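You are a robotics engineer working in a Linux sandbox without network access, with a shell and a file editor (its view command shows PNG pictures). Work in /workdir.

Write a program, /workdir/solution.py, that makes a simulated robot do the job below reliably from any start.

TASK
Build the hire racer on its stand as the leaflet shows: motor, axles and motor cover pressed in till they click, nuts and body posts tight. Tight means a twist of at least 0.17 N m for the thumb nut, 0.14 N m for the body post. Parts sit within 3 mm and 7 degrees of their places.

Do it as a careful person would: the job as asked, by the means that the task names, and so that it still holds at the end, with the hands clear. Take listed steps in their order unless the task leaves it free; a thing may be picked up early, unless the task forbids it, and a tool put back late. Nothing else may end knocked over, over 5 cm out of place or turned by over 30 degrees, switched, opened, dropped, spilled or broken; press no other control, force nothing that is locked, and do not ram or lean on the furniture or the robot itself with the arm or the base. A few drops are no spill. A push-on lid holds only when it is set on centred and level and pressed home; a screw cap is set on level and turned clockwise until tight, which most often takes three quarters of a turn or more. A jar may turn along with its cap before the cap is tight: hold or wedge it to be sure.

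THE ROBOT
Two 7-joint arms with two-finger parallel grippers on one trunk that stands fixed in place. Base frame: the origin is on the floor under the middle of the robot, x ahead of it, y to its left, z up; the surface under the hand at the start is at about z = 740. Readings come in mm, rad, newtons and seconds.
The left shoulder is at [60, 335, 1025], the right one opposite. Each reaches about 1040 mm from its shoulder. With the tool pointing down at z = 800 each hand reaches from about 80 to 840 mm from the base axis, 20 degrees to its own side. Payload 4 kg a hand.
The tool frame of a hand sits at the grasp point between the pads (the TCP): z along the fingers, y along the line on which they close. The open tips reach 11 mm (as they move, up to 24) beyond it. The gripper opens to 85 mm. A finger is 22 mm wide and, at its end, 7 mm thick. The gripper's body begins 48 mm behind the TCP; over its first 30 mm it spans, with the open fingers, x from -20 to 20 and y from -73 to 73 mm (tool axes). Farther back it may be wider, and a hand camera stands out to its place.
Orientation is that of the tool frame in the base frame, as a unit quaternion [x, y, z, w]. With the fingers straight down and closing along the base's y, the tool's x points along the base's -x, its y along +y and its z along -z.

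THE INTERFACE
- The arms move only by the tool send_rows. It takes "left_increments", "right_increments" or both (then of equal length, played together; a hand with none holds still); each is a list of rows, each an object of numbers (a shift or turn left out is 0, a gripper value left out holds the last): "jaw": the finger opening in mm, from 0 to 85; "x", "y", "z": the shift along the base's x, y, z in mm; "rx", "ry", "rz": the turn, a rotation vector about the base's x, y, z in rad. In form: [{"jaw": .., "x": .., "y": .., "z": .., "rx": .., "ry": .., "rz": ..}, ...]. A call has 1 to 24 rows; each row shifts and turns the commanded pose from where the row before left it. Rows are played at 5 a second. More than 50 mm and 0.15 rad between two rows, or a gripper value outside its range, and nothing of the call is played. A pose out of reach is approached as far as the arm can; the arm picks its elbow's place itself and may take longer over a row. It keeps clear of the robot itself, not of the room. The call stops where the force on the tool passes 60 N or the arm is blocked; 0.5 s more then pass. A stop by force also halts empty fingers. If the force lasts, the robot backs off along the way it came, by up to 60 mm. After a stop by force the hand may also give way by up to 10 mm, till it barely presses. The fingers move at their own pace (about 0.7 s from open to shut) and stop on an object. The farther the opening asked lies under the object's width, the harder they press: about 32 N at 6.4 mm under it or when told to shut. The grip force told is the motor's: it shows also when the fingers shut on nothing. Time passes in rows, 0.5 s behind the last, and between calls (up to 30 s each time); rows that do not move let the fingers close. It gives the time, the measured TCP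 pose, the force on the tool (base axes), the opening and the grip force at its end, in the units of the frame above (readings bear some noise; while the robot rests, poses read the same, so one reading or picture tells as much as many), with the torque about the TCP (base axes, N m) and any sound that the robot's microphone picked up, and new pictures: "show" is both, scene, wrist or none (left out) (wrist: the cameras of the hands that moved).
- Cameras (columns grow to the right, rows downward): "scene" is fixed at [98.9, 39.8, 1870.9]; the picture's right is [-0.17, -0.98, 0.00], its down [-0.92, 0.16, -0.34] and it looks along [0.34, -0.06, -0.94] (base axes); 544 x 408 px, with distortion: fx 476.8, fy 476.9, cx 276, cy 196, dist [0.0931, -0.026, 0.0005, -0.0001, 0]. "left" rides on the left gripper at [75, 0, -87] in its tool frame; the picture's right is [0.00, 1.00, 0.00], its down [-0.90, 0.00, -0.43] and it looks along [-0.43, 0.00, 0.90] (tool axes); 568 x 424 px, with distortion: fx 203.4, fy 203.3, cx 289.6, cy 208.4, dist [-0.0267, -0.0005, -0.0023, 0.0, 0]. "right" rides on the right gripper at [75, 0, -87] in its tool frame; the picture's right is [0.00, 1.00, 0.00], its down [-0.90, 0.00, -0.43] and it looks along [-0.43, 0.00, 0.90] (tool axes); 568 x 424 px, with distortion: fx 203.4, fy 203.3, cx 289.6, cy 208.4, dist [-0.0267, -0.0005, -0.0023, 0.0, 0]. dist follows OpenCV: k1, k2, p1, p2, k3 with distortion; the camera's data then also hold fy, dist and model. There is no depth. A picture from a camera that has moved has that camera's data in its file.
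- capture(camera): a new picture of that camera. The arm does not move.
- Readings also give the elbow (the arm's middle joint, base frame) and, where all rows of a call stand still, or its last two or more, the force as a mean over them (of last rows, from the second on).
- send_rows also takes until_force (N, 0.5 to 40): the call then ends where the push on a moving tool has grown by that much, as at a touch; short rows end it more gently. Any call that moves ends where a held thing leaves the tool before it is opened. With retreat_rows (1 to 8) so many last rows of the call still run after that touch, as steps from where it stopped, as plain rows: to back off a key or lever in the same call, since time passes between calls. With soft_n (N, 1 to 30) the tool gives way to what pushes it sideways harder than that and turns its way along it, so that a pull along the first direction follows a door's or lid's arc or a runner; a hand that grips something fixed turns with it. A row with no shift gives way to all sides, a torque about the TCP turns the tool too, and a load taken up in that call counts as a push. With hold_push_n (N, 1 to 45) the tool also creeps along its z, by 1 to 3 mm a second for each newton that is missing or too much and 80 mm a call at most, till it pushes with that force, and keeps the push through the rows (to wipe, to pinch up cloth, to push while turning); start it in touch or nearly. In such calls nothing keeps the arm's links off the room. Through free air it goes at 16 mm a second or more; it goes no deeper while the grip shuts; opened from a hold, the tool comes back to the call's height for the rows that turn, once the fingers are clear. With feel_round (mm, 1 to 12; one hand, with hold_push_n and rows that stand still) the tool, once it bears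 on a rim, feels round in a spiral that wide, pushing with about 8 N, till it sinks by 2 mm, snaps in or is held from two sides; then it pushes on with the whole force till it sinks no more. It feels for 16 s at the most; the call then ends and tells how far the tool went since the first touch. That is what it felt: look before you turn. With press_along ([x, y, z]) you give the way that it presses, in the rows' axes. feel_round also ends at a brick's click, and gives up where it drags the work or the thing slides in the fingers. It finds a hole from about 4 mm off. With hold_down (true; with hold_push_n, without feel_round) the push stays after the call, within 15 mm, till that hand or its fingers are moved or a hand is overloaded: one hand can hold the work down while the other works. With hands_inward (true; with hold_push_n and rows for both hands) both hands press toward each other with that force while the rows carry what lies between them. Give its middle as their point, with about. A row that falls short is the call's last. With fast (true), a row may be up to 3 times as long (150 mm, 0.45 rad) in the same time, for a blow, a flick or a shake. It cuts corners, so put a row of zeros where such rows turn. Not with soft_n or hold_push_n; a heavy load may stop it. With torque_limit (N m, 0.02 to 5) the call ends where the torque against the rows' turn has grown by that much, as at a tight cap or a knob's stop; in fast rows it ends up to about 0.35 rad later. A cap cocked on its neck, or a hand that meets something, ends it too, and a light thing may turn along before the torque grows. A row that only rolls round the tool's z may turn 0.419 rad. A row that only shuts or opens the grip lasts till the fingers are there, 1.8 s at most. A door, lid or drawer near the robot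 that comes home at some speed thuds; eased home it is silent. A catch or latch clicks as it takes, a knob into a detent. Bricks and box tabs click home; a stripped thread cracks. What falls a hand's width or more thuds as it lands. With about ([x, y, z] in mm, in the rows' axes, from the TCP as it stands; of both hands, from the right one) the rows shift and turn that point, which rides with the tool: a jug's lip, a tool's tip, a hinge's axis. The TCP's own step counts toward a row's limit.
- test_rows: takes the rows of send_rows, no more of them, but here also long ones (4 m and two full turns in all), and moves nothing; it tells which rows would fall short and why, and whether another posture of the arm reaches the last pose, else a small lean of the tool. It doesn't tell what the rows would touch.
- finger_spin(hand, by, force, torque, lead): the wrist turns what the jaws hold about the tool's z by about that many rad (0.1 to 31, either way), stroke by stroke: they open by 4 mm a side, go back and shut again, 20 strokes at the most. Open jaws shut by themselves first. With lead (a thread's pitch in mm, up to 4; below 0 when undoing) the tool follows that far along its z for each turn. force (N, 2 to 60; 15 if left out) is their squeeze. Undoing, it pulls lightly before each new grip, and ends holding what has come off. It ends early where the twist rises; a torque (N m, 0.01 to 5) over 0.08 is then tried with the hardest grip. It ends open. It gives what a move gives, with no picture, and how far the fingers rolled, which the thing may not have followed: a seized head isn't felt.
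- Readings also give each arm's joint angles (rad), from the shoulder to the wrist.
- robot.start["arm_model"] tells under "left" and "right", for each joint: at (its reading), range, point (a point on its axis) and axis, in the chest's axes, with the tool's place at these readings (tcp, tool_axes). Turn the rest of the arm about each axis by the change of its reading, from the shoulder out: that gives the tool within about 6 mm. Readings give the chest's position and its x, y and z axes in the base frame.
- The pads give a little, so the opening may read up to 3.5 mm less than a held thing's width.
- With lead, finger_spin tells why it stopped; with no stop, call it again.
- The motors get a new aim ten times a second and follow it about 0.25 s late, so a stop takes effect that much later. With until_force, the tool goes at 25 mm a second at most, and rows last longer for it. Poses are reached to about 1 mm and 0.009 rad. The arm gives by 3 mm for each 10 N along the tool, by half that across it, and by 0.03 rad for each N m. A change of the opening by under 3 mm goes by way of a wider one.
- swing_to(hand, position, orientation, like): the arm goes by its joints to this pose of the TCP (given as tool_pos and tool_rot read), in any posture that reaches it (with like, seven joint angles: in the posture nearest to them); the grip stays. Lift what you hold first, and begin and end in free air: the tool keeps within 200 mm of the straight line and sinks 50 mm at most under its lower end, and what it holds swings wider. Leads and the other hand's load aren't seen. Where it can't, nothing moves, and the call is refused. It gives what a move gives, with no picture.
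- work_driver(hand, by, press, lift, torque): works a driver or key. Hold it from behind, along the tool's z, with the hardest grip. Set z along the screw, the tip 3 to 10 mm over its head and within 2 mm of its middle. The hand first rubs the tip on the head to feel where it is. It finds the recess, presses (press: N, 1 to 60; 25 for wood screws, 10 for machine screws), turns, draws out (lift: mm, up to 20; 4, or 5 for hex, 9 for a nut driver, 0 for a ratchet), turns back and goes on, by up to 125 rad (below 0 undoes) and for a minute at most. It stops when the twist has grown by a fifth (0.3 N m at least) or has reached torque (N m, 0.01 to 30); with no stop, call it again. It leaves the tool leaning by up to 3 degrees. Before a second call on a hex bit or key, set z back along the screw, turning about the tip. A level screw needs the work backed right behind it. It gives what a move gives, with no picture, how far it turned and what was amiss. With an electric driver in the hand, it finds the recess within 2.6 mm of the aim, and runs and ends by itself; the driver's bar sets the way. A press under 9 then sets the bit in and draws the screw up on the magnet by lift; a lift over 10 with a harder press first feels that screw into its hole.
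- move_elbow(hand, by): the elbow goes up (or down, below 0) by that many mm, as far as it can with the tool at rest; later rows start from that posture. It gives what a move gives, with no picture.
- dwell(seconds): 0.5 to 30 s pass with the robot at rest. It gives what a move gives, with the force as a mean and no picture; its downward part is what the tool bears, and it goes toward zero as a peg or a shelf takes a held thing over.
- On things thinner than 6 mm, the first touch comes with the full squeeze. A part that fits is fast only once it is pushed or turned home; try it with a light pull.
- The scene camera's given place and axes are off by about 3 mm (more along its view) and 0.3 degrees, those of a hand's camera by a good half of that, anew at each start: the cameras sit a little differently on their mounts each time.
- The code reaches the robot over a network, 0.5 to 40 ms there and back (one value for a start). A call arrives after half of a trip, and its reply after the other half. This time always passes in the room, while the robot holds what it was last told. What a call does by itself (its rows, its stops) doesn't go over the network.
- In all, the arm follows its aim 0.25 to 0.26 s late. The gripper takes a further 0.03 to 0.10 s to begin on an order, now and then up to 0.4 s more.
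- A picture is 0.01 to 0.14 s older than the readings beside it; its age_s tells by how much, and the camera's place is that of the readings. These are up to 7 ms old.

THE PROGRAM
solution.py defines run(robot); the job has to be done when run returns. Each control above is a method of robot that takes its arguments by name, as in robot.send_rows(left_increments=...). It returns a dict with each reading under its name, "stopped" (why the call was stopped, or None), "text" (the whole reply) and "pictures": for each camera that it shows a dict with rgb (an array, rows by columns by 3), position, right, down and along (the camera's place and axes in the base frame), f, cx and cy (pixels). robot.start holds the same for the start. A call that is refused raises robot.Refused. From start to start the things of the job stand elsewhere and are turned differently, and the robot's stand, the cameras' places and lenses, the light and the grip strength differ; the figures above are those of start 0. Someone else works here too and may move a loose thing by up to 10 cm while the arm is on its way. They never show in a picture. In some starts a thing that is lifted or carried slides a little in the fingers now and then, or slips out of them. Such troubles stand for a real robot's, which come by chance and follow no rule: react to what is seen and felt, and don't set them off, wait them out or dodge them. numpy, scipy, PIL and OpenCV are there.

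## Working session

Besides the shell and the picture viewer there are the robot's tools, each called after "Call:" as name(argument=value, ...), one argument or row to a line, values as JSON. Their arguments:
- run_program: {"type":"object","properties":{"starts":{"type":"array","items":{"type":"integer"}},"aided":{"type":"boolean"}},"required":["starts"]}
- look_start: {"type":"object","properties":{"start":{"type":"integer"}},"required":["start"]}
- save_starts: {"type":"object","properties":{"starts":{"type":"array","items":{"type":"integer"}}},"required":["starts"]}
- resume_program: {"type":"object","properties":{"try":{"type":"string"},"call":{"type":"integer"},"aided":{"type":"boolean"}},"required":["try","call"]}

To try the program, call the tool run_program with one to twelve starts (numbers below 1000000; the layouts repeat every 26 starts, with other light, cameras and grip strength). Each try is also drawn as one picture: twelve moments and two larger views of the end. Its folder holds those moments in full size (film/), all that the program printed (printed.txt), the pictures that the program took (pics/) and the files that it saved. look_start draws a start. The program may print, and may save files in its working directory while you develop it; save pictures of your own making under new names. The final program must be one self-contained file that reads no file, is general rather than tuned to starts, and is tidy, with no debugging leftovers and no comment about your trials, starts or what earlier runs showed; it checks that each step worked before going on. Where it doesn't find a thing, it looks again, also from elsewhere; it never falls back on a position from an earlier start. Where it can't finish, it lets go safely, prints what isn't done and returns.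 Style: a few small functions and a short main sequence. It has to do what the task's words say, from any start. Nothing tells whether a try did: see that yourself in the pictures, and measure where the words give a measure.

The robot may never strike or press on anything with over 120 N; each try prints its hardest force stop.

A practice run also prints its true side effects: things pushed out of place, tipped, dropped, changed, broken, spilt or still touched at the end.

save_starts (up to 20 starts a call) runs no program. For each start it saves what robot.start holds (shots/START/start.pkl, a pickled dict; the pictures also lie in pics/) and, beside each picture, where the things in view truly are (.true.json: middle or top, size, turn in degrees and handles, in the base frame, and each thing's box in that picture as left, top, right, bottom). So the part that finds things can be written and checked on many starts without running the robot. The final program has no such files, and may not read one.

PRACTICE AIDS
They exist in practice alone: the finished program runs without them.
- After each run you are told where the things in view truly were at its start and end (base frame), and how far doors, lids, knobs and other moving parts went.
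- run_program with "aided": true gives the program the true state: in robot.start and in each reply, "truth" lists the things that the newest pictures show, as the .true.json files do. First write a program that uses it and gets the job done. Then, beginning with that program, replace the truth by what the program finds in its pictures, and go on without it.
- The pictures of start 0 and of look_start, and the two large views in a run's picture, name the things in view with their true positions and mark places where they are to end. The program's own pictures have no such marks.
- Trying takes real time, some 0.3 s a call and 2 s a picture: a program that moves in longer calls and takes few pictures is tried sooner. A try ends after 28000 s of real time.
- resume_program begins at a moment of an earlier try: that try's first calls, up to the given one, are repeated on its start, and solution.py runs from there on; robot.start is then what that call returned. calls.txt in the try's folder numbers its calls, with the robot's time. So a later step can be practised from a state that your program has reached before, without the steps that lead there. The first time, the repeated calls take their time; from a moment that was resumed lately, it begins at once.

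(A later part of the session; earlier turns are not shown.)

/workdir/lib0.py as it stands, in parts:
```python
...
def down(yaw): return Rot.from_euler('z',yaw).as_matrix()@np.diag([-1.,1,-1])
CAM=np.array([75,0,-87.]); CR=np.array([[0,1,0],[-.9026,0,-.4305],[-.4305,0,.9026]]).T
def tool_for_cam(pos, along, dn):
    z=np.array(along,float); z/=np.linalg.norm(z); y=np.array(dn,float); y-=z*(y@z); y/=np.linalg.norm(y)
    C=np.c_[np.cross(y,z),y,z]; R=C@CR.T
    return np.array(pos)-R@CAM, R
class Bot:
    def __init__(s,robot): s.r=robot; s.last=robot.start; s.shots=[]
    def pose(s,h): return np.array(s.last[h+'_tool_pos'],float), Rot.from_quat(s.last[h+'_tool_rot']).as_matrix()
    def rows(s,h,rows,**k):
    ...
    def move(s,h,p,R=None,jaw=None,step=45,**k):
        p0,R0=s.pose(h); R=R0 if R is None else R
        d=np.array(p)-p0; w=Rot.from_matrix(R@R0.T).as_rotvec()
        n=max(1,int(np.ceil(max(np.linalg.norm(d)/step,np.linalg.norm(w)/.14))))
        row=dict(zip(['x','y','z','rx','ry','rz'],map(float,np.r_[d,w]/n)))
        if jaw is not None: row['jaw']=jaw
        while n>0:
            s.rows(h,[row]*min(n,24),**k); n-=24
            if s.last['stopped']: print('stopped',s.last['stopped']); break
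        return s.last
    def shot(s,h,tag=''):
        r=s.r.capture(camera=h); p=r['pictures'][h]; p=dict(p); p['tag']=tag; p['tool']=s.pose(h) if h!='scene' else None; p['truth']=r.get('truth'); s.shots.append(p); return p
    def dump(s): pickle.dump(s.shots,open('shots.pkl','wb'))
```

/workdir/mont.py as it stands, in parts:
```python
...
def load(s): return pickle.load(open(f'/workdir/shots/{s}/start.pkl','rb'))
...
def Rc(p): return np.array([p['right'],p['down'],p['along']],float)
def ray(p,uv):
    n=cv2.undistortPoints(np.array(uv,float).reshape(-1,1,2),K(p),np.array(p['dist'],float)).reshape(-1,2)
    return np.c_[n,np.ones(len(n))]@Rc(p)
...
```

View /workdir/v/a.png

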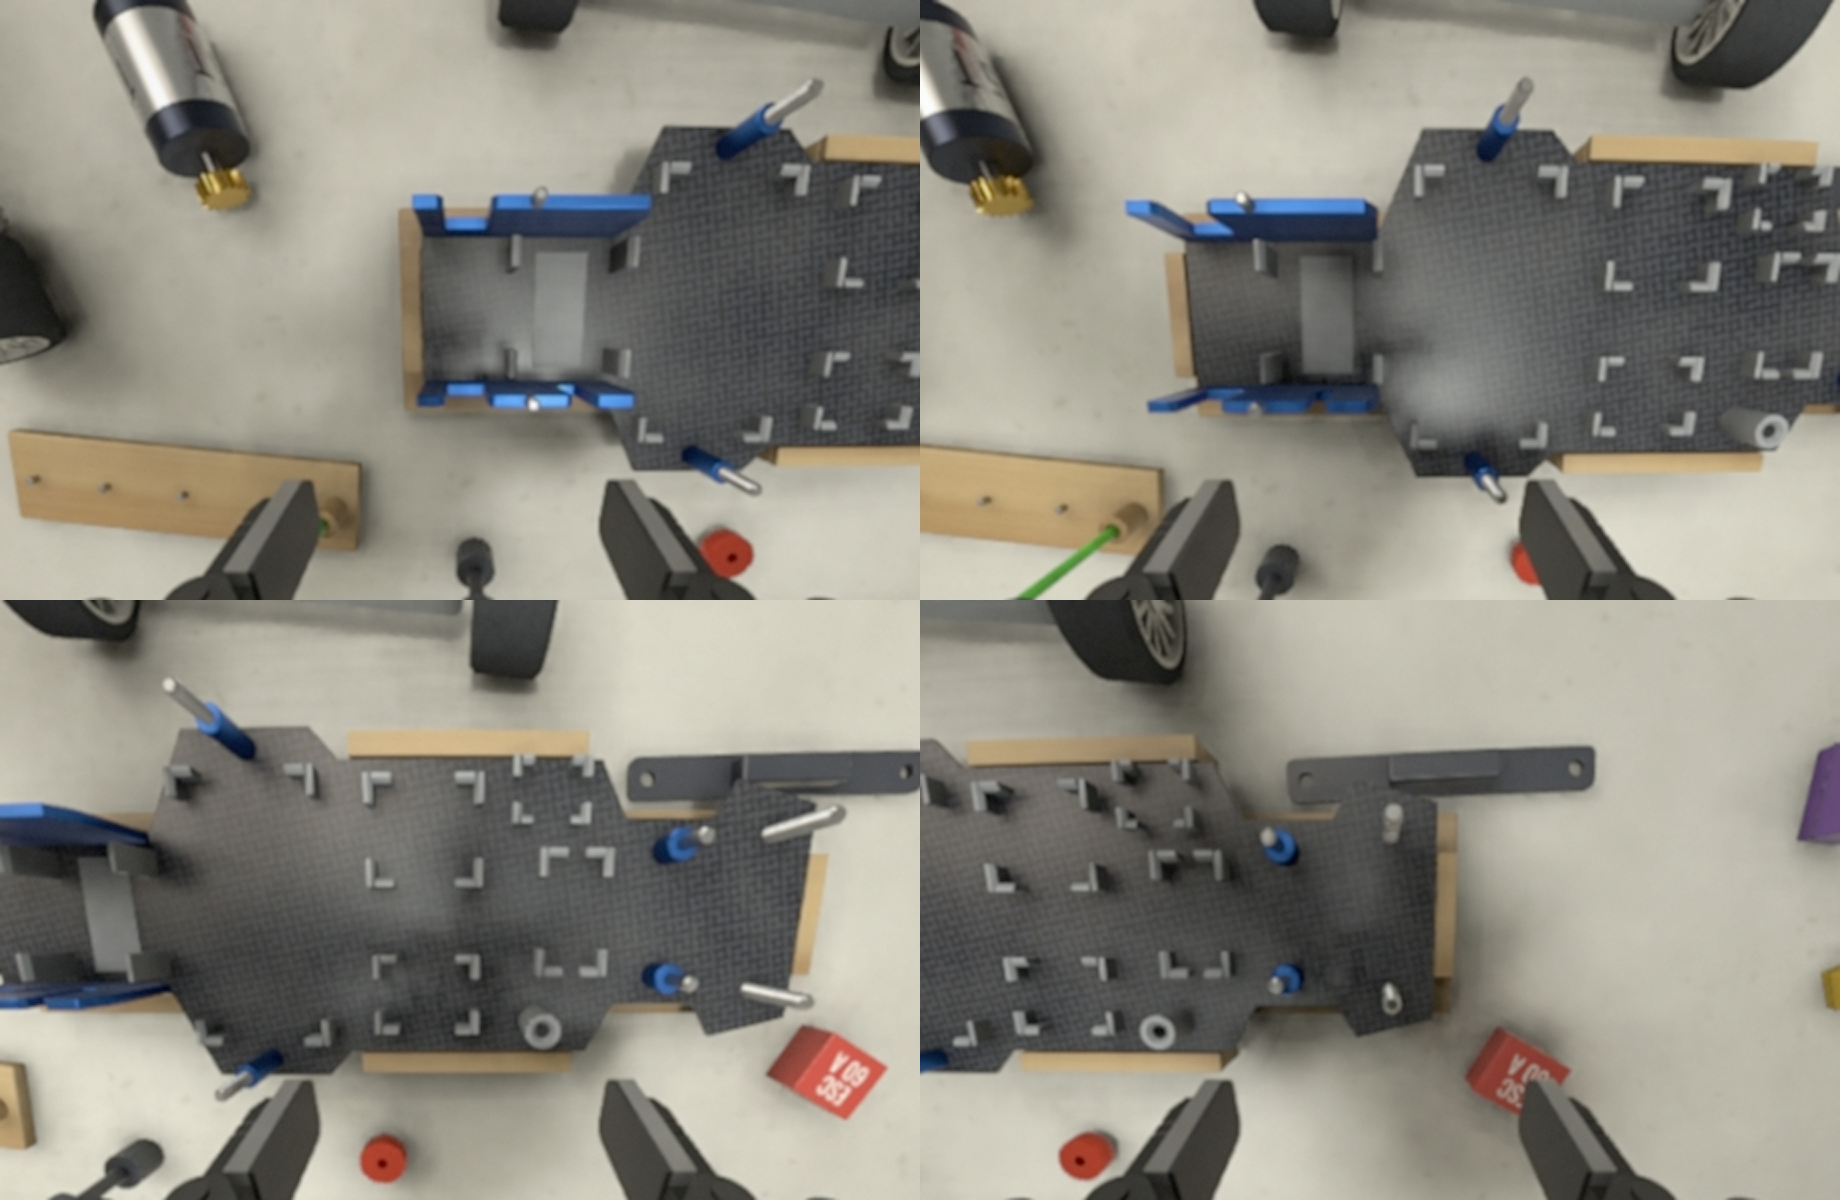

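View /workdir/v/b.png

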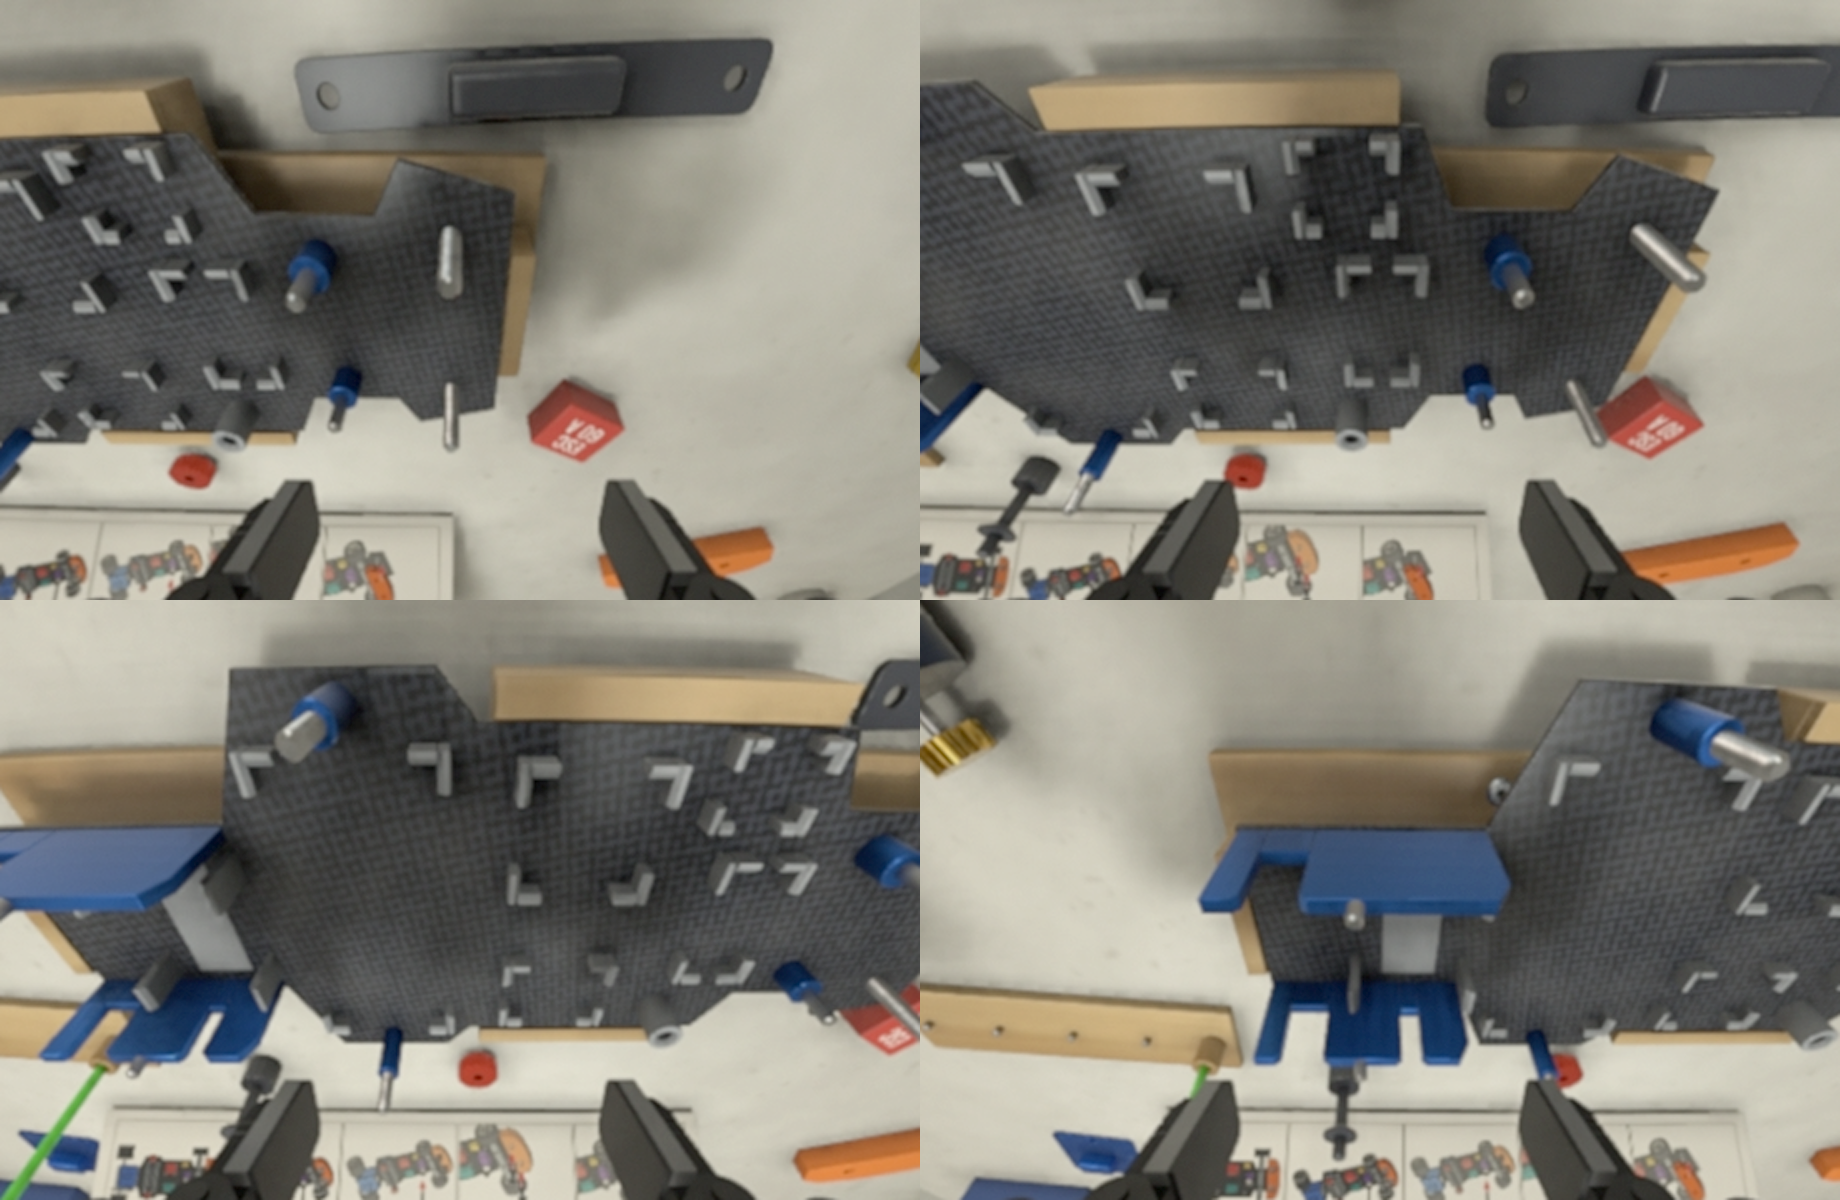

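View /workdir/v/c.png

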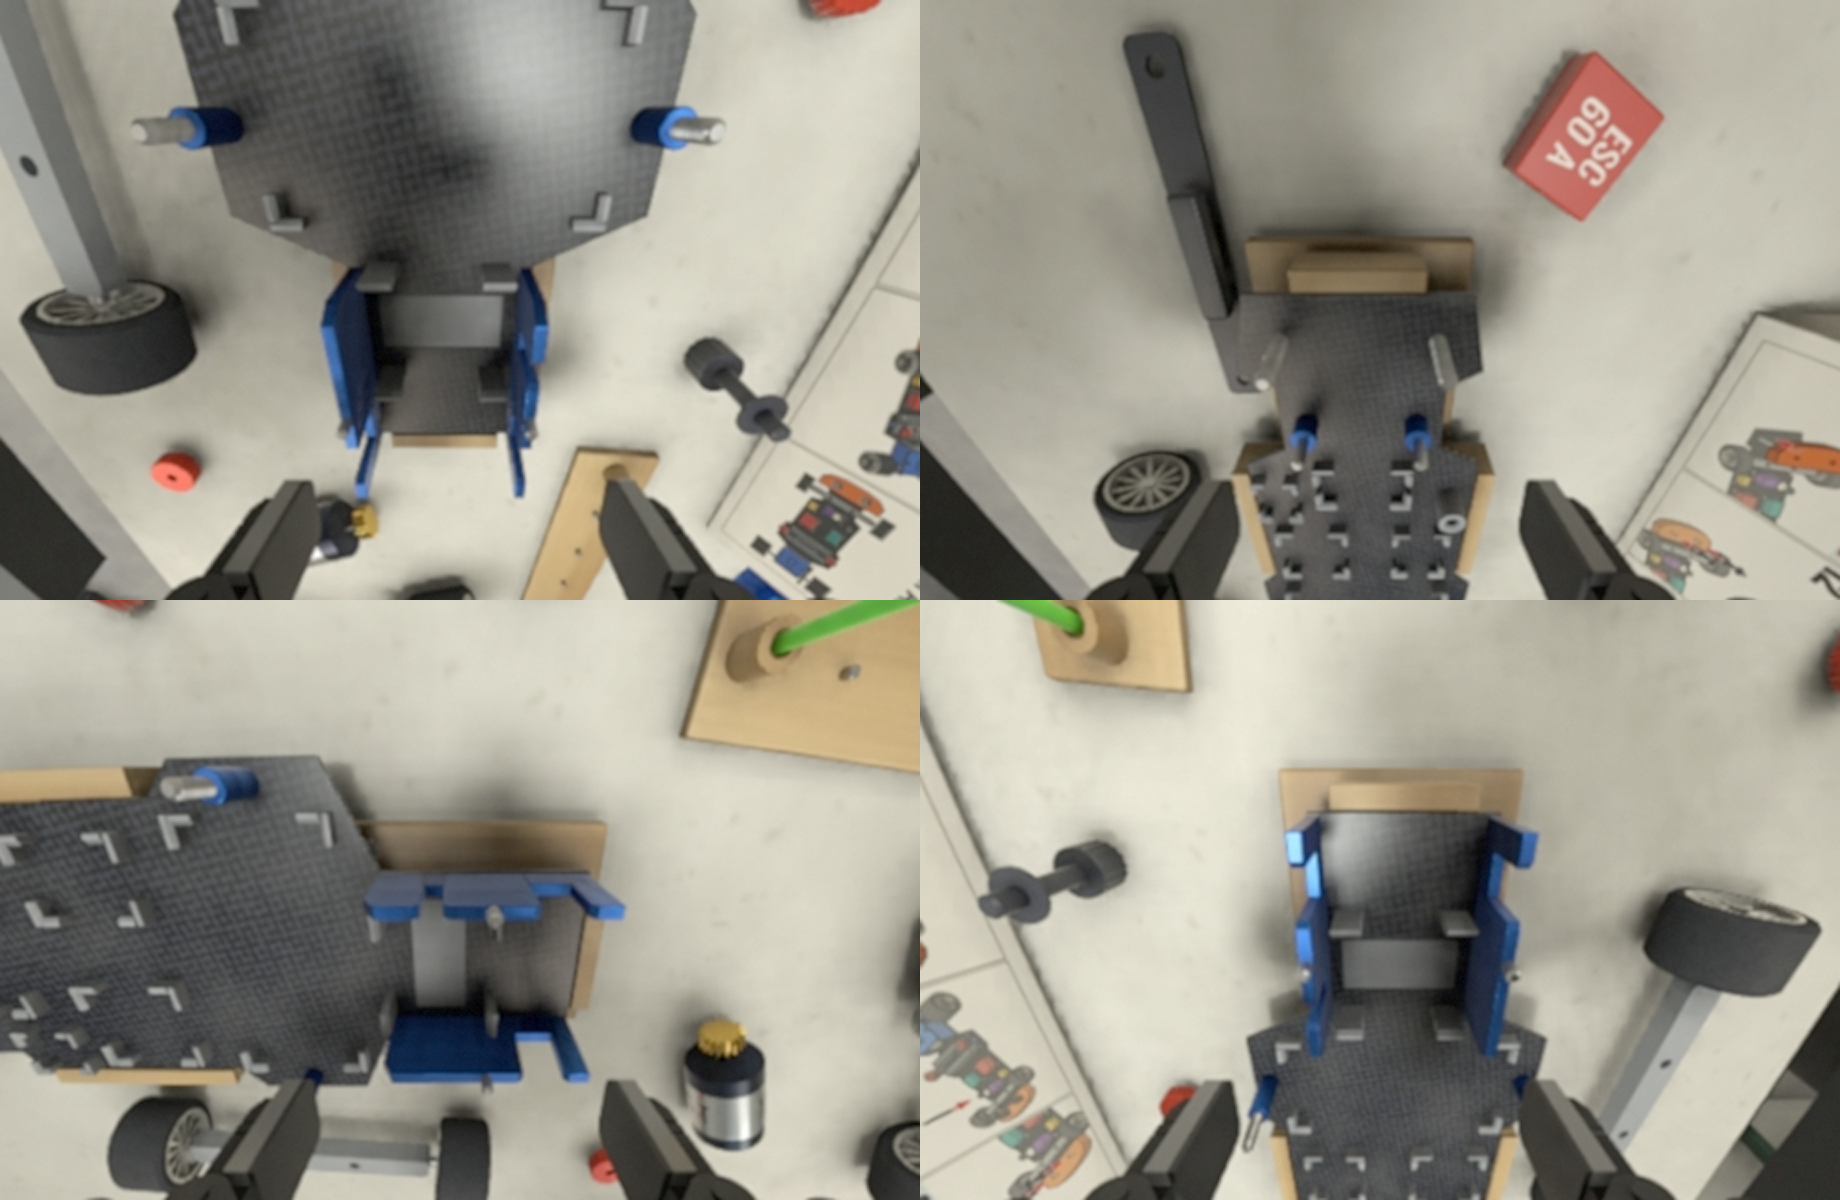

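```bash
cd /workdir; cat > ba.py <<'E'
from mont import *
from scipy.spatial.transform import Rotation as Rot
from scipy.optimize import least_squares
def corrected(p,c):
    q=dict(p); C=Rc(p).T; C2=C@Rot.from_rotvec(c[3:6]*1e-3).as_matrix()
    q['position']=np.array(p['position'])+C@c[:3]; q['right'],q['down'],q['along']=C2.T
    return q
def rays(p,uv):
    r=ray(p,uv); return r/np.linalg.norm(r,axis=1)[:,None]
def matches(S,maxd=260):
    sift=cv2.SIFT_create(4000,contrastThreshold=.02); F=[]
    for p in S:
        g=cv2.cvtColor(p['rgb'],cv2.COLOR_RGB2GRAY); m=np.zeros(g.shape,np.uint8); m[:235]=255
        k,d=sift.detectAndCompute(cv2.resize(g,None,fx=2,fy=2,interpolation=cv2.INTER_CUBIC),cv2.resize(m,None,fx=2,fy=2)); F.append(((np.array([a.pt for a in k])-.25+.5)/2-.5,d))
    M=[]
    for i in range(len(S)):
        for j in range(i+1,len(S)):
            if np.linalg.norm(S[i]['position']-S[j]['position'])>maxd: continue
            mm=[a for a,b in cv2.BFMatcher().knnMatch(F[i][1],F[j][1],2) if a.distance<.7*b.distance]
            if len(mm)<4: continue
            a=F[i][0][[m.queryIdx for m in mm]]; b=F[j][0][[m.trainIdx for m in mm]]
            e=epi(S[i],S[j],a,b); ok=abs(e)<5
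            if ok.sum()>3: M.append((i,j,a[ok],b[ok]))
    return M
def epi(p,q,a,b):
    n=np.cross(rays(p,a),rays(q,b)); return n@(q['position']-p['position'])/np.linalg.norm(n,axis=1)
if __name__=='__main__':
    S=pickle.load(open(sys.argv[1],'rb')); M=matches(S); print(len(M),sum(len(m[2]) for m in M))
    for p in S[:22:3]:
        t,R=p['tool']; print(np.round(R.T@(p['position']-t),2),np.round(R.T@p['along'],4),np.round(R.T@p['right'],4))
    def res(c):
        Q=[corrected(p,c) for p in S]; return np.concatenate([epi(Q[i],Q[j],a,b) for i,j,a,b in M]+[c*.01])
    print(np.median(abs(res(np.zeros(6)))))
    r=least_squares(res,np.zeros(6),loss='cauchy',f_scale=.3); print(r.x,np.median(abs(r.fun)))
    def res2(c):
        Q=[corrected(p,c[:6]+c[6+6*k:12+6*k]) for k,p in enumerate(S)]; return np.concatenate([epi(Q[i],Q[j],a,b) for i,j,a,b in M]+[c[:6]*.01,c[6:]*np.tile([.3,.3,.3,.1,.1,.1],len(S))])
    r2=least_squares(res2,np.r_[r.x,np.zeros(6*len(S))],loss='cauchy',f_scale=.3,max_nfev=8); print(r2.x[:6],np.median(abs(r2.fun[:-6*len(S)]))); print(np.round(r2.x[6:].reshape(-1,6),1))
E
python3 ba.py runs/005_start0/shots.pkl
```

```text
96 1323
[ 75.79   0.19 -86.98] [-0.4303  0.0024  0.9027] [ 0.0019  1.     -0.0017]
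[ 75.81   0.3  -87.07] [-4.311e-01  5.000e-04  9.022e-01] [ 6.e-04  1.e+00 -4.e-04]
[ 75.8    0.39 -87.22] [-0.4311 -0.      0.9022] [-9.e-04  1.e+00 -3.e-04]
[ 75.77   0.67 -87.31] [-4.316e-01 -2.000e-04  9.021e-01] [-4.e-04  1.e+00  2.e-04]
[ 75.22  -0.96 -87.15] [-4.293e-01  6.000e-04  9.031e-01] [-8.0e-04  1.0e+00 -1.2e-03]
[ 74.36  -0.28 -87.07] [-4.300e-01  4.000e-04  9.028e-01] [ 3.e-04  1.e+00 -4.e-04]
[ 74.73   0.73 -87.04] [-0.4297 -0.0012  0.903 ] [-5.0e-04  1.0e+00  1.1e-03]
[ 74.59   0.8  -86.84] [-4.304e-01 -1.000e-04  9.027e-01] [2.e-04 1.e+00 3.e-04]
0.5162547891818913
[-0.03353717 -0.05392287 -0.67432211  2.14018145  1.84441234  0.71023457] 0.32763751038951555
[ 0.30507231  0.09190942 -0.48523107  2.27529363  0.3198626  -1.15611864] 0.23558462881078143
[[ 0.2 -0.   0.1 -0.1  0.2  0.9]
 [ 0.6  0.1  0.2  0.4 -0.1 -0.4]
 [ 0.2 -0.1 -0.2 -0.1  0.3  0.4]
 [ 0.2 -0.1  0.  -0.2 -0.1  0.6]
 [-0.4  0.   0.3  0.1  0.9  0.3]
 [-0.2 -0.4 -0.1 -0.7 -0.2  0.5]
 [-0.6  0.1 -0.1 -0.2 -0.1 -0.1]
 [-0.2  0.1  0.  -0.2  0.  -0.2]
 [-0.3 -0.1 -0.1  0.5 -0.7  0.4]
 [-0.2  0.1  0.1 -0.1  0.1 -0.3]
 [ 0.7  0.  -0.4  1.  -2.7 -0.5]
 [ 0.1 -0.4 -0.6 -0.4  0.9 -0.4]
 [ 0.4  0.5 -1.   0.1 -1.5 -0.4]
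 [-0.5  0.7 -0.1 -0.4  0.8  0.1]
 [ 0.3  0.2 -0.1 -0.1  1.  -0.1]
 [-0.3 -0.2  0.1  0.2  0.5 -0.5]
 [-0.2  0.2  0.3  0.3  0.2 -0.4]
 [ 0.3 -0.3  0.6 -0.3  0.3  0.5]
 [-0.   0.   0.5 -0.2 -0.6 -0.3]
 [ 0.1  0.1  0.3  0.3 -0.6 -0.4]
 [ 0.2  0.1  0.4 -0.  -0.4 -0.1]
 [-0.2 -0.5 -0.1  0.5  0.4 -1.2]]
```

```bash
cd /workdir; cat > t.py <<'E'
from ba import *
from lib0 import CAM,CR
S=pickle.load(open('runs/005_start0/shots.pkl','rb')); M=matches(S)
for p in S:
    t,R=p['tool']; R2=Rc(p).T@CR.T
    print(np.round(p['position']-t-R@CAM,2),np.round(p['position']-t-R2@CAM,2),np.round(Rot.from_matrix(R2@R.T).as_rotvec()*1e3,1))
def fromtool(p,mode):
    q=dict(p); t,R=p['tool']
    if mode==1: q['position']=t+R@CAM; q['right'],q['down'],q['along']=(R@CR).T
    if mode==2: q['position']=t+Rc(p).T@CR.T@CAM
    return q
for mode in (0,1,2):
    T=[fromtool(p,mode) for p in S]
    def res(c):
        Q=[corrected(p,c) for p in T]; return np.concatenate([epi(Q[i],Q[j],a,b) for i,j,a,b in M]+[c*.01])
    r=least_squares(res,np.zeros(6),loss='cauchy',f_scale=.3); print(mode,r.x,np.median(abs(r.fun)),r.cost)
E
python3 t.py
```

```text
[-0.77  0.19  0.16] [-0.79  0.49  0.14] [2.1 0.2 1.5]
[-0.68  0.09  0.34] [-0.69  0.09  0.33] [0.  0.1 0. ]
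[-0.58  0.09  0.24] [-0.6   0.12  0.23] [-0.   0.2  0.6]
[-0.77  0.3   0.26] [-0.71  0.36  0.3 ] [ 0.5 -0.7  0.4]
[-0.97  0.5   0.46] [-0.9   0.54  0.49] [ 0.4 -0.6 -0.1]
[-0.77  0.1   0.06] [-0.66  0.17  0.11] [ 0.7 -1.1  0.1]
[-0.83  0.38 -0.08] [-0.8   0.35 -0.  ] [ 0.6 -0.7 -0.7]
[-0.73  0.24  0.22] [-0.73  0.39  0.21] [0.3 0.1 1.3]
[-0.63  0.34  0.22] [-0.63  0.5   0.23] [ 0.4 -0.1  1.3]
[-0.83  0.66  0.02] [-0.76  0.63  0.14] [ 0.  -1.2 -0.4]
[-0.5   0.44  0.21] [-0.52  0.53  0.08] [1.4 0.6 0.2]
[-0.78  0.54 -0.16] [-0.6   0.51 -0.14] [-0.3 -0.9  1.4]
[-0.96  0.25  0.1 ] [-0.93  0.34 -0.02] [ 1.3 -1.3 -0.6]
[-0.46  0.24  0.14] [-0.44  0.37 -0.05] [ 2.  -0.   0.2]
[-0.53  0.48  0.24] [-0.47  0.45  0.18] [ 0.1 -0.8  0.4]
[-0.63  0.28  0.14] [-0.59  0.24  0.1 ] [-0.3 -0.5  0.2]
[-0.11  0.15  0.17] [-0.09  0.19  0.15] [ 1.8 -0.2  1.2]
[-0.61  0.25  0.47] [-0.59  0.31  0.45] [ 1.9 -0.2  1.2]
[-0.73  0.27  0.07] [-0.6   0.2  -0.01] [-0.9 -1.  -0.6]
[-0.83  0.07 -0.03] [-0.73 -0.02 -0.12] [-1.  -0.5 -0.6]
[-0.55  0.07  0.07] [-0.42 -0.03 -0.03] [-1.1 -0.7 -0.9]
[-0.8   0.43 -0.11] [-0.79  0.42 -0.13] [-0.1 -0.2  0.2]
0 [-0.03353717 -0.05392287 -0.67432211  2.14018145  1.84441234  0.71023457] 0.32763751038951555 85.09455083240076
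1 [-0.08818216 -0.06419074 -1.14412769  2.02738598  2.34971313 -0.30168072] 0.31107623559373615 83.9983671674372
2 [-0.08544212 -0.09290961 -1.04316589  1.98995404  2.04833701  0.55773655] 0.2776354679362006 80.9111258893531
```

```bash
cd /workdir; python3 - <<'E'
s=open('lib0.py').read()
s=s.replace("s.shots=[]\n","s.shots=[]; s.cmd={h:s.pose(h) for h in ('left','right')}\n",1)
s=s.replace("p0,R0=s.pose(h); R=R0 if R is None else R","p0,R0=s.cmd[h]; R=R0 if R is None else R; s.cmd[h]=(np.array(p,float),R)")
s=s.replace("print('stopped',s.last['stopped']); break","print('stopped',s.last['stopped']); s.cmd[h]=s.pose(h); break")
s+='''    def err(s,h):
        p,R=s.pose(h); p0,R0=s.cmd[h]; return np.round(p-p0,1),np.round(Rot.from_matrix(R@R0.T).as_rotvec()*1e3)
'''
open('lib0.py','w').write(s)
E
cat lib0.py > solution.py; cat >> solution.py <<'E'
def run(robot):
    b=Bot(robot)
    T=robot.start['truth']
    def look(h,c,yaw,dist,tilt,tag,zmin):
        d=np.array([np.cos(yaw),np.sin(yaw),0]); al=d*np.sin(tilt)+np.array([0,0,-np.cos(tilt)])
        k=np.radians(15); cam=np.array(c)-al*dist
        al2=d*np.sin(tilt+k)+np.array([0,0,-np.cos(tilt+k)])
        p,R=tool_for_cam(cam,al2,d+[0,0,1])
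        if p[2]<zmin: p[2]=zmin
        b.move(h,p,R); e=b.err(h); b.last=robot.dwell(seconds=.5)
        print(tag,np.round(p),*e,*b.err(h))
        b.shot(h,tag)
    for h,names in (('left',['short battery','steering servo','radio receiver','lap transponder','speed controller','battery brace','foam bumper']),('right',['front axle','thumb nut','electric motor','rear axle','body post','motor cover','aerial tube'])):
        sg=1 if h=='left' else -1
        for n in names:
            t=min([t for t in T if t['name']==n],key=lambda t:t['centre'][0]); c=t['centre']; top=t['foot_top_z'][1]
            views=[(0,0),(0,.7),(sg*1.57,.0),(sg*1.57,.7),(sg*3.14,.4)]
            if c[0]>600: views=[(0,0),(0,.7),(sg*.8,.5)]
            b.move(h,[min(c[0],600),c[1],930],down(0))
            for yaw,tilt in views:
                if yaw and tilt<.5: b.move(h,[c[0],c[1],900],down(yaw))
                look(h,c,yaw,125 if 'axle' not in n else 150,tilt,(n,yaw,tilt),max(top+25,830 if n in('battery brace','speed controller','electric motor','front axle') else 0))
            p=b.cmd[h][0].copy(); p[2]=930; b.move(h,p); b.move(h,p,down(yaw/2))
        if h=='left': b.move(h,[400,450,1000],down(0))
    h='right'; b.move(h,[500,-200,950],down(0)); b.last=robot.dwell(seconds=1); print('start',*b.err(h))
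    for d in [(.3,0,0)]*6+[(-.3,0,0)]*6+[(0,.5,0)]*4+[(0,-.5,0)]*4+[(0,0,-1)]*3+[(0,0,1)]*3+[(0,0,-30),(0,0,30),(30,0,0),(-30,0,0),(0,30,0),(0,-30,0),(0,0,0),(0,0,0)]:
        b.move(h,b.cmd[h][0]+d); print(d,b.last['t'],*b.err(h))
    b.dump()
E
```

```text
(no output)
```

Call:
run_program(
  starts=[0],
  aided=true,
)

```text
start 0: the program ran to its end; ended at 355 s after 293 calls; force stops 0; side effects: none; picture: runs/006_start0/film.png
truly, at the start (base frame, mm): short battery middle [374.0, 379.0, 752.0], turned -146.0 degrees; steering servo middle [465.0, 302.0, 756.0], turned -95.0 degrees; speed controller middle [594.0, 160.0, 750.0], turned -120.0 degrees; radio receiver middle [493.0, 382.0, 748.0], turned 56.0 degrees; lap transponder middle [552.0, 327.0, 747.0], turned -158.0 degrees; battery brace middle [458.0, 121.0, 747.0], turned 93.0 degrees; foam bumper middle [765.0, 287.0, 750.0], turned 112.0 degrees; aerial tube middle [617.0, -264.0, 803.0], turned -95.0 degrees; electric motor middle [441.0, -309.0, 758.0], turned -68.0 degrees; rear axle middle [442.0, -436.0, 768.0], turned -70.0 degrees; front axle middle [396.0, -85.0, 766.0], turned -5.0 degrees; motor cover middle [776.0, -408.0, 748.0], turned -103.0 degrees; thumb nut middle [641.0, -60.0, 747.0], turned 57.0 degrees; thumb nut middle [363.0, -264.0, 747.0], turned -59.0 degrees; body post middle [419.0, -532.0, 771.0], turned -1.0 degrees; body post middle [645.0, -191.0, 771.0], turned 74.0 degrees
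truly, at the end (base frame, mm): short battery middle [374.0, 379.0, 752.0], turned -146.0 degrees; steering servo middle [465.0, 302.0, 756.0], turned -95.0 degrees; speed controller middle [594.0, 160.0, 750.0], turned -120.0 degrees; radio receiver middle [493.0, 382.0, 748.0], turned 56.0 degrees; lap transponder middle [552.0, 327.0, 747.0], turned -158.0 degrees; battery brace middle [458.0, 121.0, 747.0], turned 93.0 degrees; foam bumper middle [765.0, 287.0, 750.0], turned 112.0 degrees; aerial tube middle [617.0, -264.0, 803.0], turned -95.0 degrees; electric motor middle [443.0, -306.0, 758.0], turned -50.0 degrees; rear axle middle [442.0, -436.0, 768.0], turned -70.0 degrees; front axle middle [396.0, -85.0, 766.0], turned -5.0 degrees; motor cover middle [776.0, -408.0, 748.0], turned -103.0 degrees; thumb nut middle [641.0, -60.0, 747.0], turned 57.0 degrees; thumb nut middle [363.0, -264.0, 747.0], turned -59.0 degrees; body post middle [419.0, -532.0, 771.0], turned -1.0 degrees; body post middle [645.0, -191.0, 771.0], turned 74.0 degrees
21. 34.  4.]
('aerial tube', 0, 0) [ 675. -264.  883.] [-134.8    1.1   85.3] [-7. 47. 11.] [-134.6    0.7   85. ] [-9. 41.  9.]
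('aerial tube', 0, 0.7) [ 645. -264.  883.] [-134.5   -0.8   85.8] [-14.  42.   5.] [-134.2   -1.    85.5] [-12.  44.   5.]
('aerial tube', -0.8, 0.5) [ 644. -292.  883.] [-134.4   -0.2   85.3] [20. 36. -1.] [-1.341e+02 -1.000e-01  8.520e+01] [19. 34.  2.]
start [-1.34e+02 -1.00e-01  8.40e+01] [-12.  42.   6.]
(0.3, 0, 0) 331.3 [-1.343e+02 -1.000e-01  8.400e+01] [-12.  42.   6.]
(0.3, 0, 0) 332.1 [-1.346e+02 -1.000e-01  8.400e+01] [-12.  42.   6.]
(0.3, 0, 0) 332.8 [-134.1   -0.2   84.7] [-12.  42.   6.]
(0.3, 0, 0) 333.5 [-133.7   -0.5   84.1] [-12.  42.   6.]
(0.3, 0, 0) 334.2 [-134.    -0.4   84.1] [-12.  42.   6.]
(0.3, 0, 0) 335.0 [-134.3   -0.4   84.1] [-12.  42.   6.]
(-0.3, 0, 0) 335.7 [-134.    -0.4   84.1] [-12.  42.   6.]
(-0.3, 0, 0) 336.4 [-133.7   -0.4   84.1] [-12.  42.   6.]
(-0.3, 0, 0) 337.2 [-134.5   -0.3   84.3] [-12.  42.   6.]
(-0.3, 0, 0) 337.9 [-134.2   -0.3   84.3] [-12.  42.   6.]
(-0.3, 0, 0) 338.6 [-133.9   -0.3   84.3] [-12.  42.   6.]
(-0.3, 0, 0) 339.4 [-133.6   -0.3   84.3] [-12.  42.   6.]
(0, 0.5, 0) 340.1 [-133.6   -0.8   84.3] [-12.  42.   6.]
(0, 0.5, 0) 340.8 [-133.6   -1.3   84.3] [-12.  42.   6.]
(0, 0.5, 0) 341.5 [-134.6   -0.6   84.2] [-12.  42.   6.]
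(0, 0.5, 0) 342.3 [-1.343e+02 -1.000e-01  8.420e+01] [-12.  44.   6.]
(0, -0.5, 0) 343.0 [-134.3   -0.8   84.4] [-12.  42.   6.]
(0, -0.5, 0) 343.7 [-134.3   -0.3   84.3] [-12.  42.   6.]
(0, -0.5, 0) 344.5 [-134.4   -0.6   84.2] [-12.  42.   6.]
(0, -0.5, 0) 345.2 [-1.344e+02 -1.000e-01  8.420e+01] [-12.  42.   6.]
(0, 0, -1) 345.9 [-1.334e+02 -1.000e-01  8.410e+01] [-12.  44.   6.]
(0, 0, -1) 346.6 [-134.8   -1.1   84.5] [-12.  42.   6.]
(0, 0, -1) 347.4 [-134.8   -1.1   84.1] [-12.  42.   6.]
(0, 0, 1) 348.1 [-134.5   -1.1   85. ] [-12.  42.   6.]
(0, 0, 1) 348.8 [-134.4   -1.1   84.7] [-12.  42.   6.]
(0, 0, 1) 349.6 [-134.4   -1.1   83.7] [-12.  42.   6.]
(0, 0, -30) 350.3 [-134.6   -1.2   84.1] [-14.  44.   4.]
(0, 0, 30) 351.0 [-134.9   -0.7   83.3] [-10.  42.   6.]
(30, 0, 0) 351.8 [-134.9   -1.5   82.7] [-10.  44.   6.]
(-30, 0, 0) 352.5 [-135.2   -0.3   83.9] [-12.  38.   6.]
(0, 30, 0) 353.2 [-133.9   -0.6   84.1] [-14.  44.   4.]
(0, -30, 0) 353.9 [-1.338e+02 -1.000e-01  8.450e+01] [-8. 42.  6.]
(0, 0, 0) 354.7 [-1.337e+02  1.000e-01  8.440e+01] [-12.  42.   6.]
(0, 0, 0) 355.4 [-1.337e+02  1.000e-01  8.450e+01] [-12.  42.   6.]
```

```bash
cd /workdir; ls runs; tail -n +1 runs/006_start0/printed.txt | cut -c1-170 | head -68
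```

```text
002_start1
004_start0
005_start0
006_start0
('short battery', 0, 0) [432. 379. 790.] [0.8 0.9 0.8] [ 2. -1.  4.] [0.9 1.2 1.2] [ 4. -5.  4.]
('short battery', 0, 0.7) [402. 379. 809.] [ 5.6  0.2 -3.2] [  2. 132.  -1.] [ 5.6  0.4 -3.4] [  3. 133.  -3.]
('short battery', 1.57, 0.0) [374. 437. 790.] [ 5.9 -0.4 -3.6] [-136.   -2.   -5.] [ 5.6 -0.2 -3. ] [-131.   -2.   -3.]
('short battery', 1.57, 0.7) [374. 407. 809.] [ 6.6  0.6 -2.6] [-134.   -2.    2.] [ 6.6  0.5 -2.8] [-128.   -1.    0.]
('short battery', 3.14, 0.4) [331. 379. 798.] [ 3.7  2.  -4.7] [   5. -129.   -3.] [ 3.9  2.3 -4. ] [   3. -133.   -3.]
('steering servo', 0, 0) [523. 302. 797.] [ 6.4  0.6 -1.8] [  2. 134.  -0.] [ 6.2  1.  -1.9] [  2. 130.  -0.]
('steering servo', 0, 0.7) [493. 302. 813.] [ 6.3  1.9 -2.6] [ -4. 133.   1.] [ 6.5  1.9 -3.1] [ -1. 135.   2.]
('steering servo', 1.57, 0.0) [465. 360. 797.] [ 5.5  1.8 -3.5] [-132.    0.    1.] [ 5.   2.1 -3.5] [-132.    0.    2.]
('steering servo', 1.57, 0.7) [465. 330. 813.] [ 5.7  0.9 -3.8] [-133.   -2.   -3.] [ 5.5  0.6 -4.2] [-131.   -1.   -2.]
('steering servo', 3.14, 0.4) [422. 302. 802.] [ 6.9  2.5 -3. ] [  -1. -131.   -2.] [ 6.6  2.4 -2.9] [  -3. -131.   -2.]
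('radio receiver', 0, 0) [551. 382. 781.] [ 6.6 -0.1 -4.3] [ -2. 134.   0.] [ 6.4 -0.4 -5.2] [ -2. 130.   0.]
('radio receiver', 0, 0.7) [521. 382. 805.] [ 6.7  0.7 -4.4] [  1. 126.  -4.] [ 6.7  0.8 -4.4] [  1. 126.  -4.]
('radio receiver', 1.57, 0.0) [493. 440. 781.] [ 5.4 -1.  -3.6] [-129.   -6.   -0.] [ 5.4 -0.9 -3.6] [-129.   -6.   -0.]
('radio receiver', 1.57, 0.7) [493. 410. 805.] [ 5.5  0.6 -3.9] [-127.   -1.   -7.] [ 5.6  0.5 -3.9] [-127.   -1.   -7.]
('radio receiver', 3.14, 0.4) [450. 382. 794.] [ 5.   1.9 -3.6] [  -3. -129.   -6.] [ 5.   1.8 -3.6] [  -3. -129.   -6.]
('lap transponder', 0, 0) [610. 327. 780.] [ 7.   0.7 -4.5] [ -4. 128.  -2.] [ 5.7  0.5 -4.6] [ -4. 126.  -2.]
('lap transponder', 0, 0.7) [580. 327. 804.] [ 7.2  1.5 -4.6] [  3. 126.  -5.] [ 7.2  1.5 -4.6] [  3. 126.  -5.]
('lap transponder', 1.57, 0.0) [552. 385. 780.] [ 5.5  0.6 -4. ] [-125.    1.   -8.] [ 5.5  0.7 -4. ] [-125.    1.   -8.]
('lap transponder', 1.57, 0.7) [552. 355. 804.] [ 6.2  1.9 -5.5] [-130.   -3.   -9.] [ 6.3  1.9 -5.3] [-130.   -3.   -9.]
('lap transponder', 3.14, 0.4) [509. 327. 793.] [ 6.3  2.8 -4. ] [   3. -129.   -5.] [ 6.2  2.7 -4.2] [   3. -129.   -5.]
('speed controller', 0, 0) [652. 160. 830.] [ 9.8 -0.7 -2.2] [ -5. 124.  -8.] [ 9.8 -0.2 -2.6] [ -3. 122.  -6.]
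('speed controller', 0, 0.7) [622. 160. 830.] [ 7.4  2.  -4. ] [ -1. 122. -11.] [ 7.2  2.1 -3.9] [ -2. 124.  -9.]
('speed controller', 1.57, 0.0) [594. 218. 830.] [ 7.2  1.4 -4.7] [-126.   -6.   -6.] [ 7.6  2.1 -4.2] [-125.   -8.   -6.]
('speed controller', 1.57, 0.7) [594. 188. 830.] [ 6.6  2.4 -4.7] [-126.    1.   -8.] [ 6.5  2.6 -5. ] [-125.    1.   -9.]
('speed controller', 3.14, 0.4) [551. 160. 830.] [ 6.3  3.7 -6.6] [  -1. -125.   -6.] [ 6.4  3.8 -6.5] [  -1. -125.   -6.]
('battery brace', 0, 0) [516. 121. 830.] [ 8.7  1.1 -4.8] [ -3. 128.  -8.] [ 8.6  1.1 -5. ] [ -3. 128.  -8.]
('battery brace', 0, 0.7) [486. 121. 830.] [ 8.4  2.  -3.5] [  3. 128. -10.] [ 8.7  1.9 -3.8] [  3. 128. -12.]
('battery brace', 1.57, 0.0) [458. 179. 830.] [ 7.5  0.8 -5.1] [-125.   -5.  -10.] [ 7.7  1.  -4.8] [-125.   -8.   -7.]
('battery brace', 1.57, 0.7) [458. 149. 830.] [ 7.9  2.4 -5.4] [-128.    5.   -2.] [ 7.6  1.9 -4.9] [-124.    3.   -9.]
('battery brace', 3.14, 0.4) [415. 121. 830.] [ 9.6  3.9 -7.6] [   1. -123.   -9.] [ 9.6  3.5 -7.1] [  -1. -123.   -8.]
('foam bumper', 0, 0) [823. 287. 785.] [-107.5    0.2   69.3] [-3. 29. -6.] [-107.7   -0.2   69. ] [-3. 31. -6.]
('foam bumper', 0, 0.7) [793. 287. 807.] [-1.078e+02 -1.000e-01  6.860e+01] [  3.  30. -12.] [-107.7    0.7   68.6] [  3.  32. -12.]
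('foam bumper', 0.8, 0.5) [792. 315. 800.] [-108.3    0.7   68. ] [-20.  24. -12.] [-107.9    1.7   67.1] [-21.  26. -13.]
('front axle', 0, 0) [454. -85. 830.] [ 0.3 -0.6 -0.5] [-2.  3. -2.] [ 0.5 -0.3  0.3] [-2.  1. -2.]
('front axle', 0, 0.7) [408. -85. 842.] [0.6 0.  0.1] [ 1.  1. -2.] [ 0.5  0.1 -0.3] [ 1.  1. -2.]
('front axle', -1.57, 0.0) [ 396. -143.  830.] [-0.3  0.9 -0.3] [ 1.  0. -1.] [-0.5  0.9 -0.6] [ 1.  0. -1.]
('front axle', -1.57, 0.7) [396. -97. 842.] [ 0.1 -0.1 -1. ] [ 2.  2. -4.] [-0.  -0.1 -1.1] [ 0.  1. -3.]
('front axle', -3.14, 0.4) [362. -85. 835.] [-0.7  0.1 -1. ] [2. 4. 2.] [-0.6 -0.  -0.6] [ 4.  2. -0.]
('thumb nut', 0, 0) [ 421. -264.  779.] [-2.5  2.4 -0.9] [-14.   1.  -3.] [-2.8  2.1 -0.6] [-4. -3.  2.]
('thumb nut', 0, 0.7) [ 391. -264.  804.] [ 4.8 -1.4 -5.6] [-14. 161.  -4.] [ 4.9 -1.2 -5.5] [-14. 161.  -4.]
('thumb nut', -1.57, 0.0) [ 363. -322.  779.] [ 5.6 -0.7  1.4] [155.  -9.   4.] [ 6.4 -1.1  1.3] [156. -10.  -2.]
('thumb nut', -1.57, 0.7) [ 363. -292.  804.] [ 5.5 -1.3 -5.7] [160.  10.  -2.] [ 5.6 -1.1 -5.6] [157.  10.  -1.]
('thumb nut', -3.14, 0.4) [ 320. -264.  793.] [ 4.2 -1.1 -5.8] [   8. -155.   -0.] [ 4.1 -0.9 -5.6] [  10. -157.   -1.]
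('electric motor', 0, 0) [ 499. -309.  830.] [ 7.  -1.8 -5.1] [ -5. 156.   7.] [ 6.4 -1.6 -4.6] [ -7. 154.   7.]
('electric motor', 0, 0.7) [ 469. -309.  830.] [ 5.6 -0.9 -5. ] [ -8. 157.  -0.] [ 5.7 -0.7 -4.6] [-10. 157.  -1.]
('electric motor', -1.57, 0.0) [ 441. -367.  830.] [ 5.5  0.5 -5.9] [154.   7.   5.] [ 5.5  0.5 -6. ] [156.   9.   6.]
('electric motor', -1.57, 0.7) [ 441. -337.  830.] [ 5.2 -1.1 -4.7] [159.   9.  -0.] [ 5.6 -2.  -5.1] [153.  11.  -5.]
('electric motor', -3.14, 0.4) [ 398. -309.  830.] [ 4.8 -0.1 -7.8] [  12. -155.   -1.] [ 4.9 -0.4 -7.8] [  14. -155.    1.]
('rear axle', 0, 0) [ 500. -436.  824.] [ 5.1 -0.7 -5. ] [ -7. 156.   9.] [ 4.8 -0.6 -4.5] [ -9. 152.   9.]
('rear axle', 0, 0.7) [ 454. -436.  844.] [ 4.9 -0.1 -6.4] [-14. 155.  -4.] [ 5.1 -0.5 -6.2] [-14. 157.  -4.]
('rear axle', -1.57, 0.0) [ 442. -494.  824.] [ 5.2  0.3 -5.4] [156.   6.  11.] [ 5.1  0.2 -4.9] [151.   6.  11.]
('rear axle', -1.57, 0.7) [ 442. -448.  844.] [ 4.6 -1.5 -4.7] [157.  10.  -3.] [ 4.9 -1.  -5.6] [156.  12.  -1.]
('rear axle', -3.14, 0.4) [ 408. -436.  837.] [ 5.  -1.8 -6. ] [  11. -159.    5.] [ 4.6 -1.4 -5.5] [  11. -151.    5.]
('body post', 0, 0) [ 477. -532.  827.] [ 5.6 -0.4 -5.8] [-10. 156.   3.] [ 5.5 -0.1 -5.3] [-12. 152.   5.]
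('body post', 0, 0.7) [ 447. -532.  828.] [ 5.5 -0.1 -4.8] [-11. 155.   3.] [ 5.9  0.  -4.9] [ -9. 155.   4.]
('body post', -1.57, 0.0) [ 419. -590.  827.] [ 3.3  0.4 -4.9] [153.   9.  10.] [ 3.6  0.3 -4.8] [151.   9.  10.]
('body post', -1.57, 0.7) [ 419. -560.  828.] [ 5.5 -1.1 -4.6] [156.  11.  -5.] [ 5.7 -0.9 -4.4] [154.  10.  -2.]
('body post', -3.14, 0.4) [ 376. -532.  827.] [ 6.2 -1.1 -7.2] [  11. -155.    9.] [ 6.4 -1.3 -6.7] [   9. -155.    9.]
('motor cover', 0, 0) [ 834. -408.  781.] [-134.7   -0.9   83.4] [-5. 39. 12.] [-134.7   -1.1   83.6] [-5. 37. 12.]
('motor cover', 0, 0.7) [ 804. -408.  805.] [-135.6   -1.8   84.5] [-13.  36.  -6.] [-135.7   -1.4   84.3] [-11.  40.  -5.]
('motor cover', -0.8, 0.5) [ 803. -436.  798.] [-134.5   -0.5   83.8] [21. 33.  2.] [-134.6   -0.7   83.9] [21. 34.  4.]
('aerial tube', 0, 0) [ 675. -264.  883.] [-134.8    1.1   85.3] [-7. 47. 11.] [-134.6    0.7   85. ] [-9. 41.  9.]
('aerial tube', 0, 0.7) [ 645. -264.  883.] [-134.5   -0.8   85.8] [-14.  42.   5.] [-134.2   -1.    85.5] [-12.  44.   5.]
('aerial tube', -0.8, 0.5) [ 644. -292.  883.] [-134.4   -0.2   85.3] [20. 36. -1.] [-1.341e+02 -1.000e-01  8.520e+01] [19. 34.  2.]
start [-1.34e+02 -1.00e-01  8.40e+01] [-12.  42.   6.]
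(0.3, 0, 0) 331.3 [-1.343e+02 -1.000e-01  8.400e+01] [-12.  42.   6.]
(0.3, 0, 0) 332.1 [-1.346e+02 -1.000e-01  8.400e+01] [-12.  42.   6.]
(0.3, 0, 0) 332.8 [-134.1   -0.2   84.7] [-12.  42.   6.]
```

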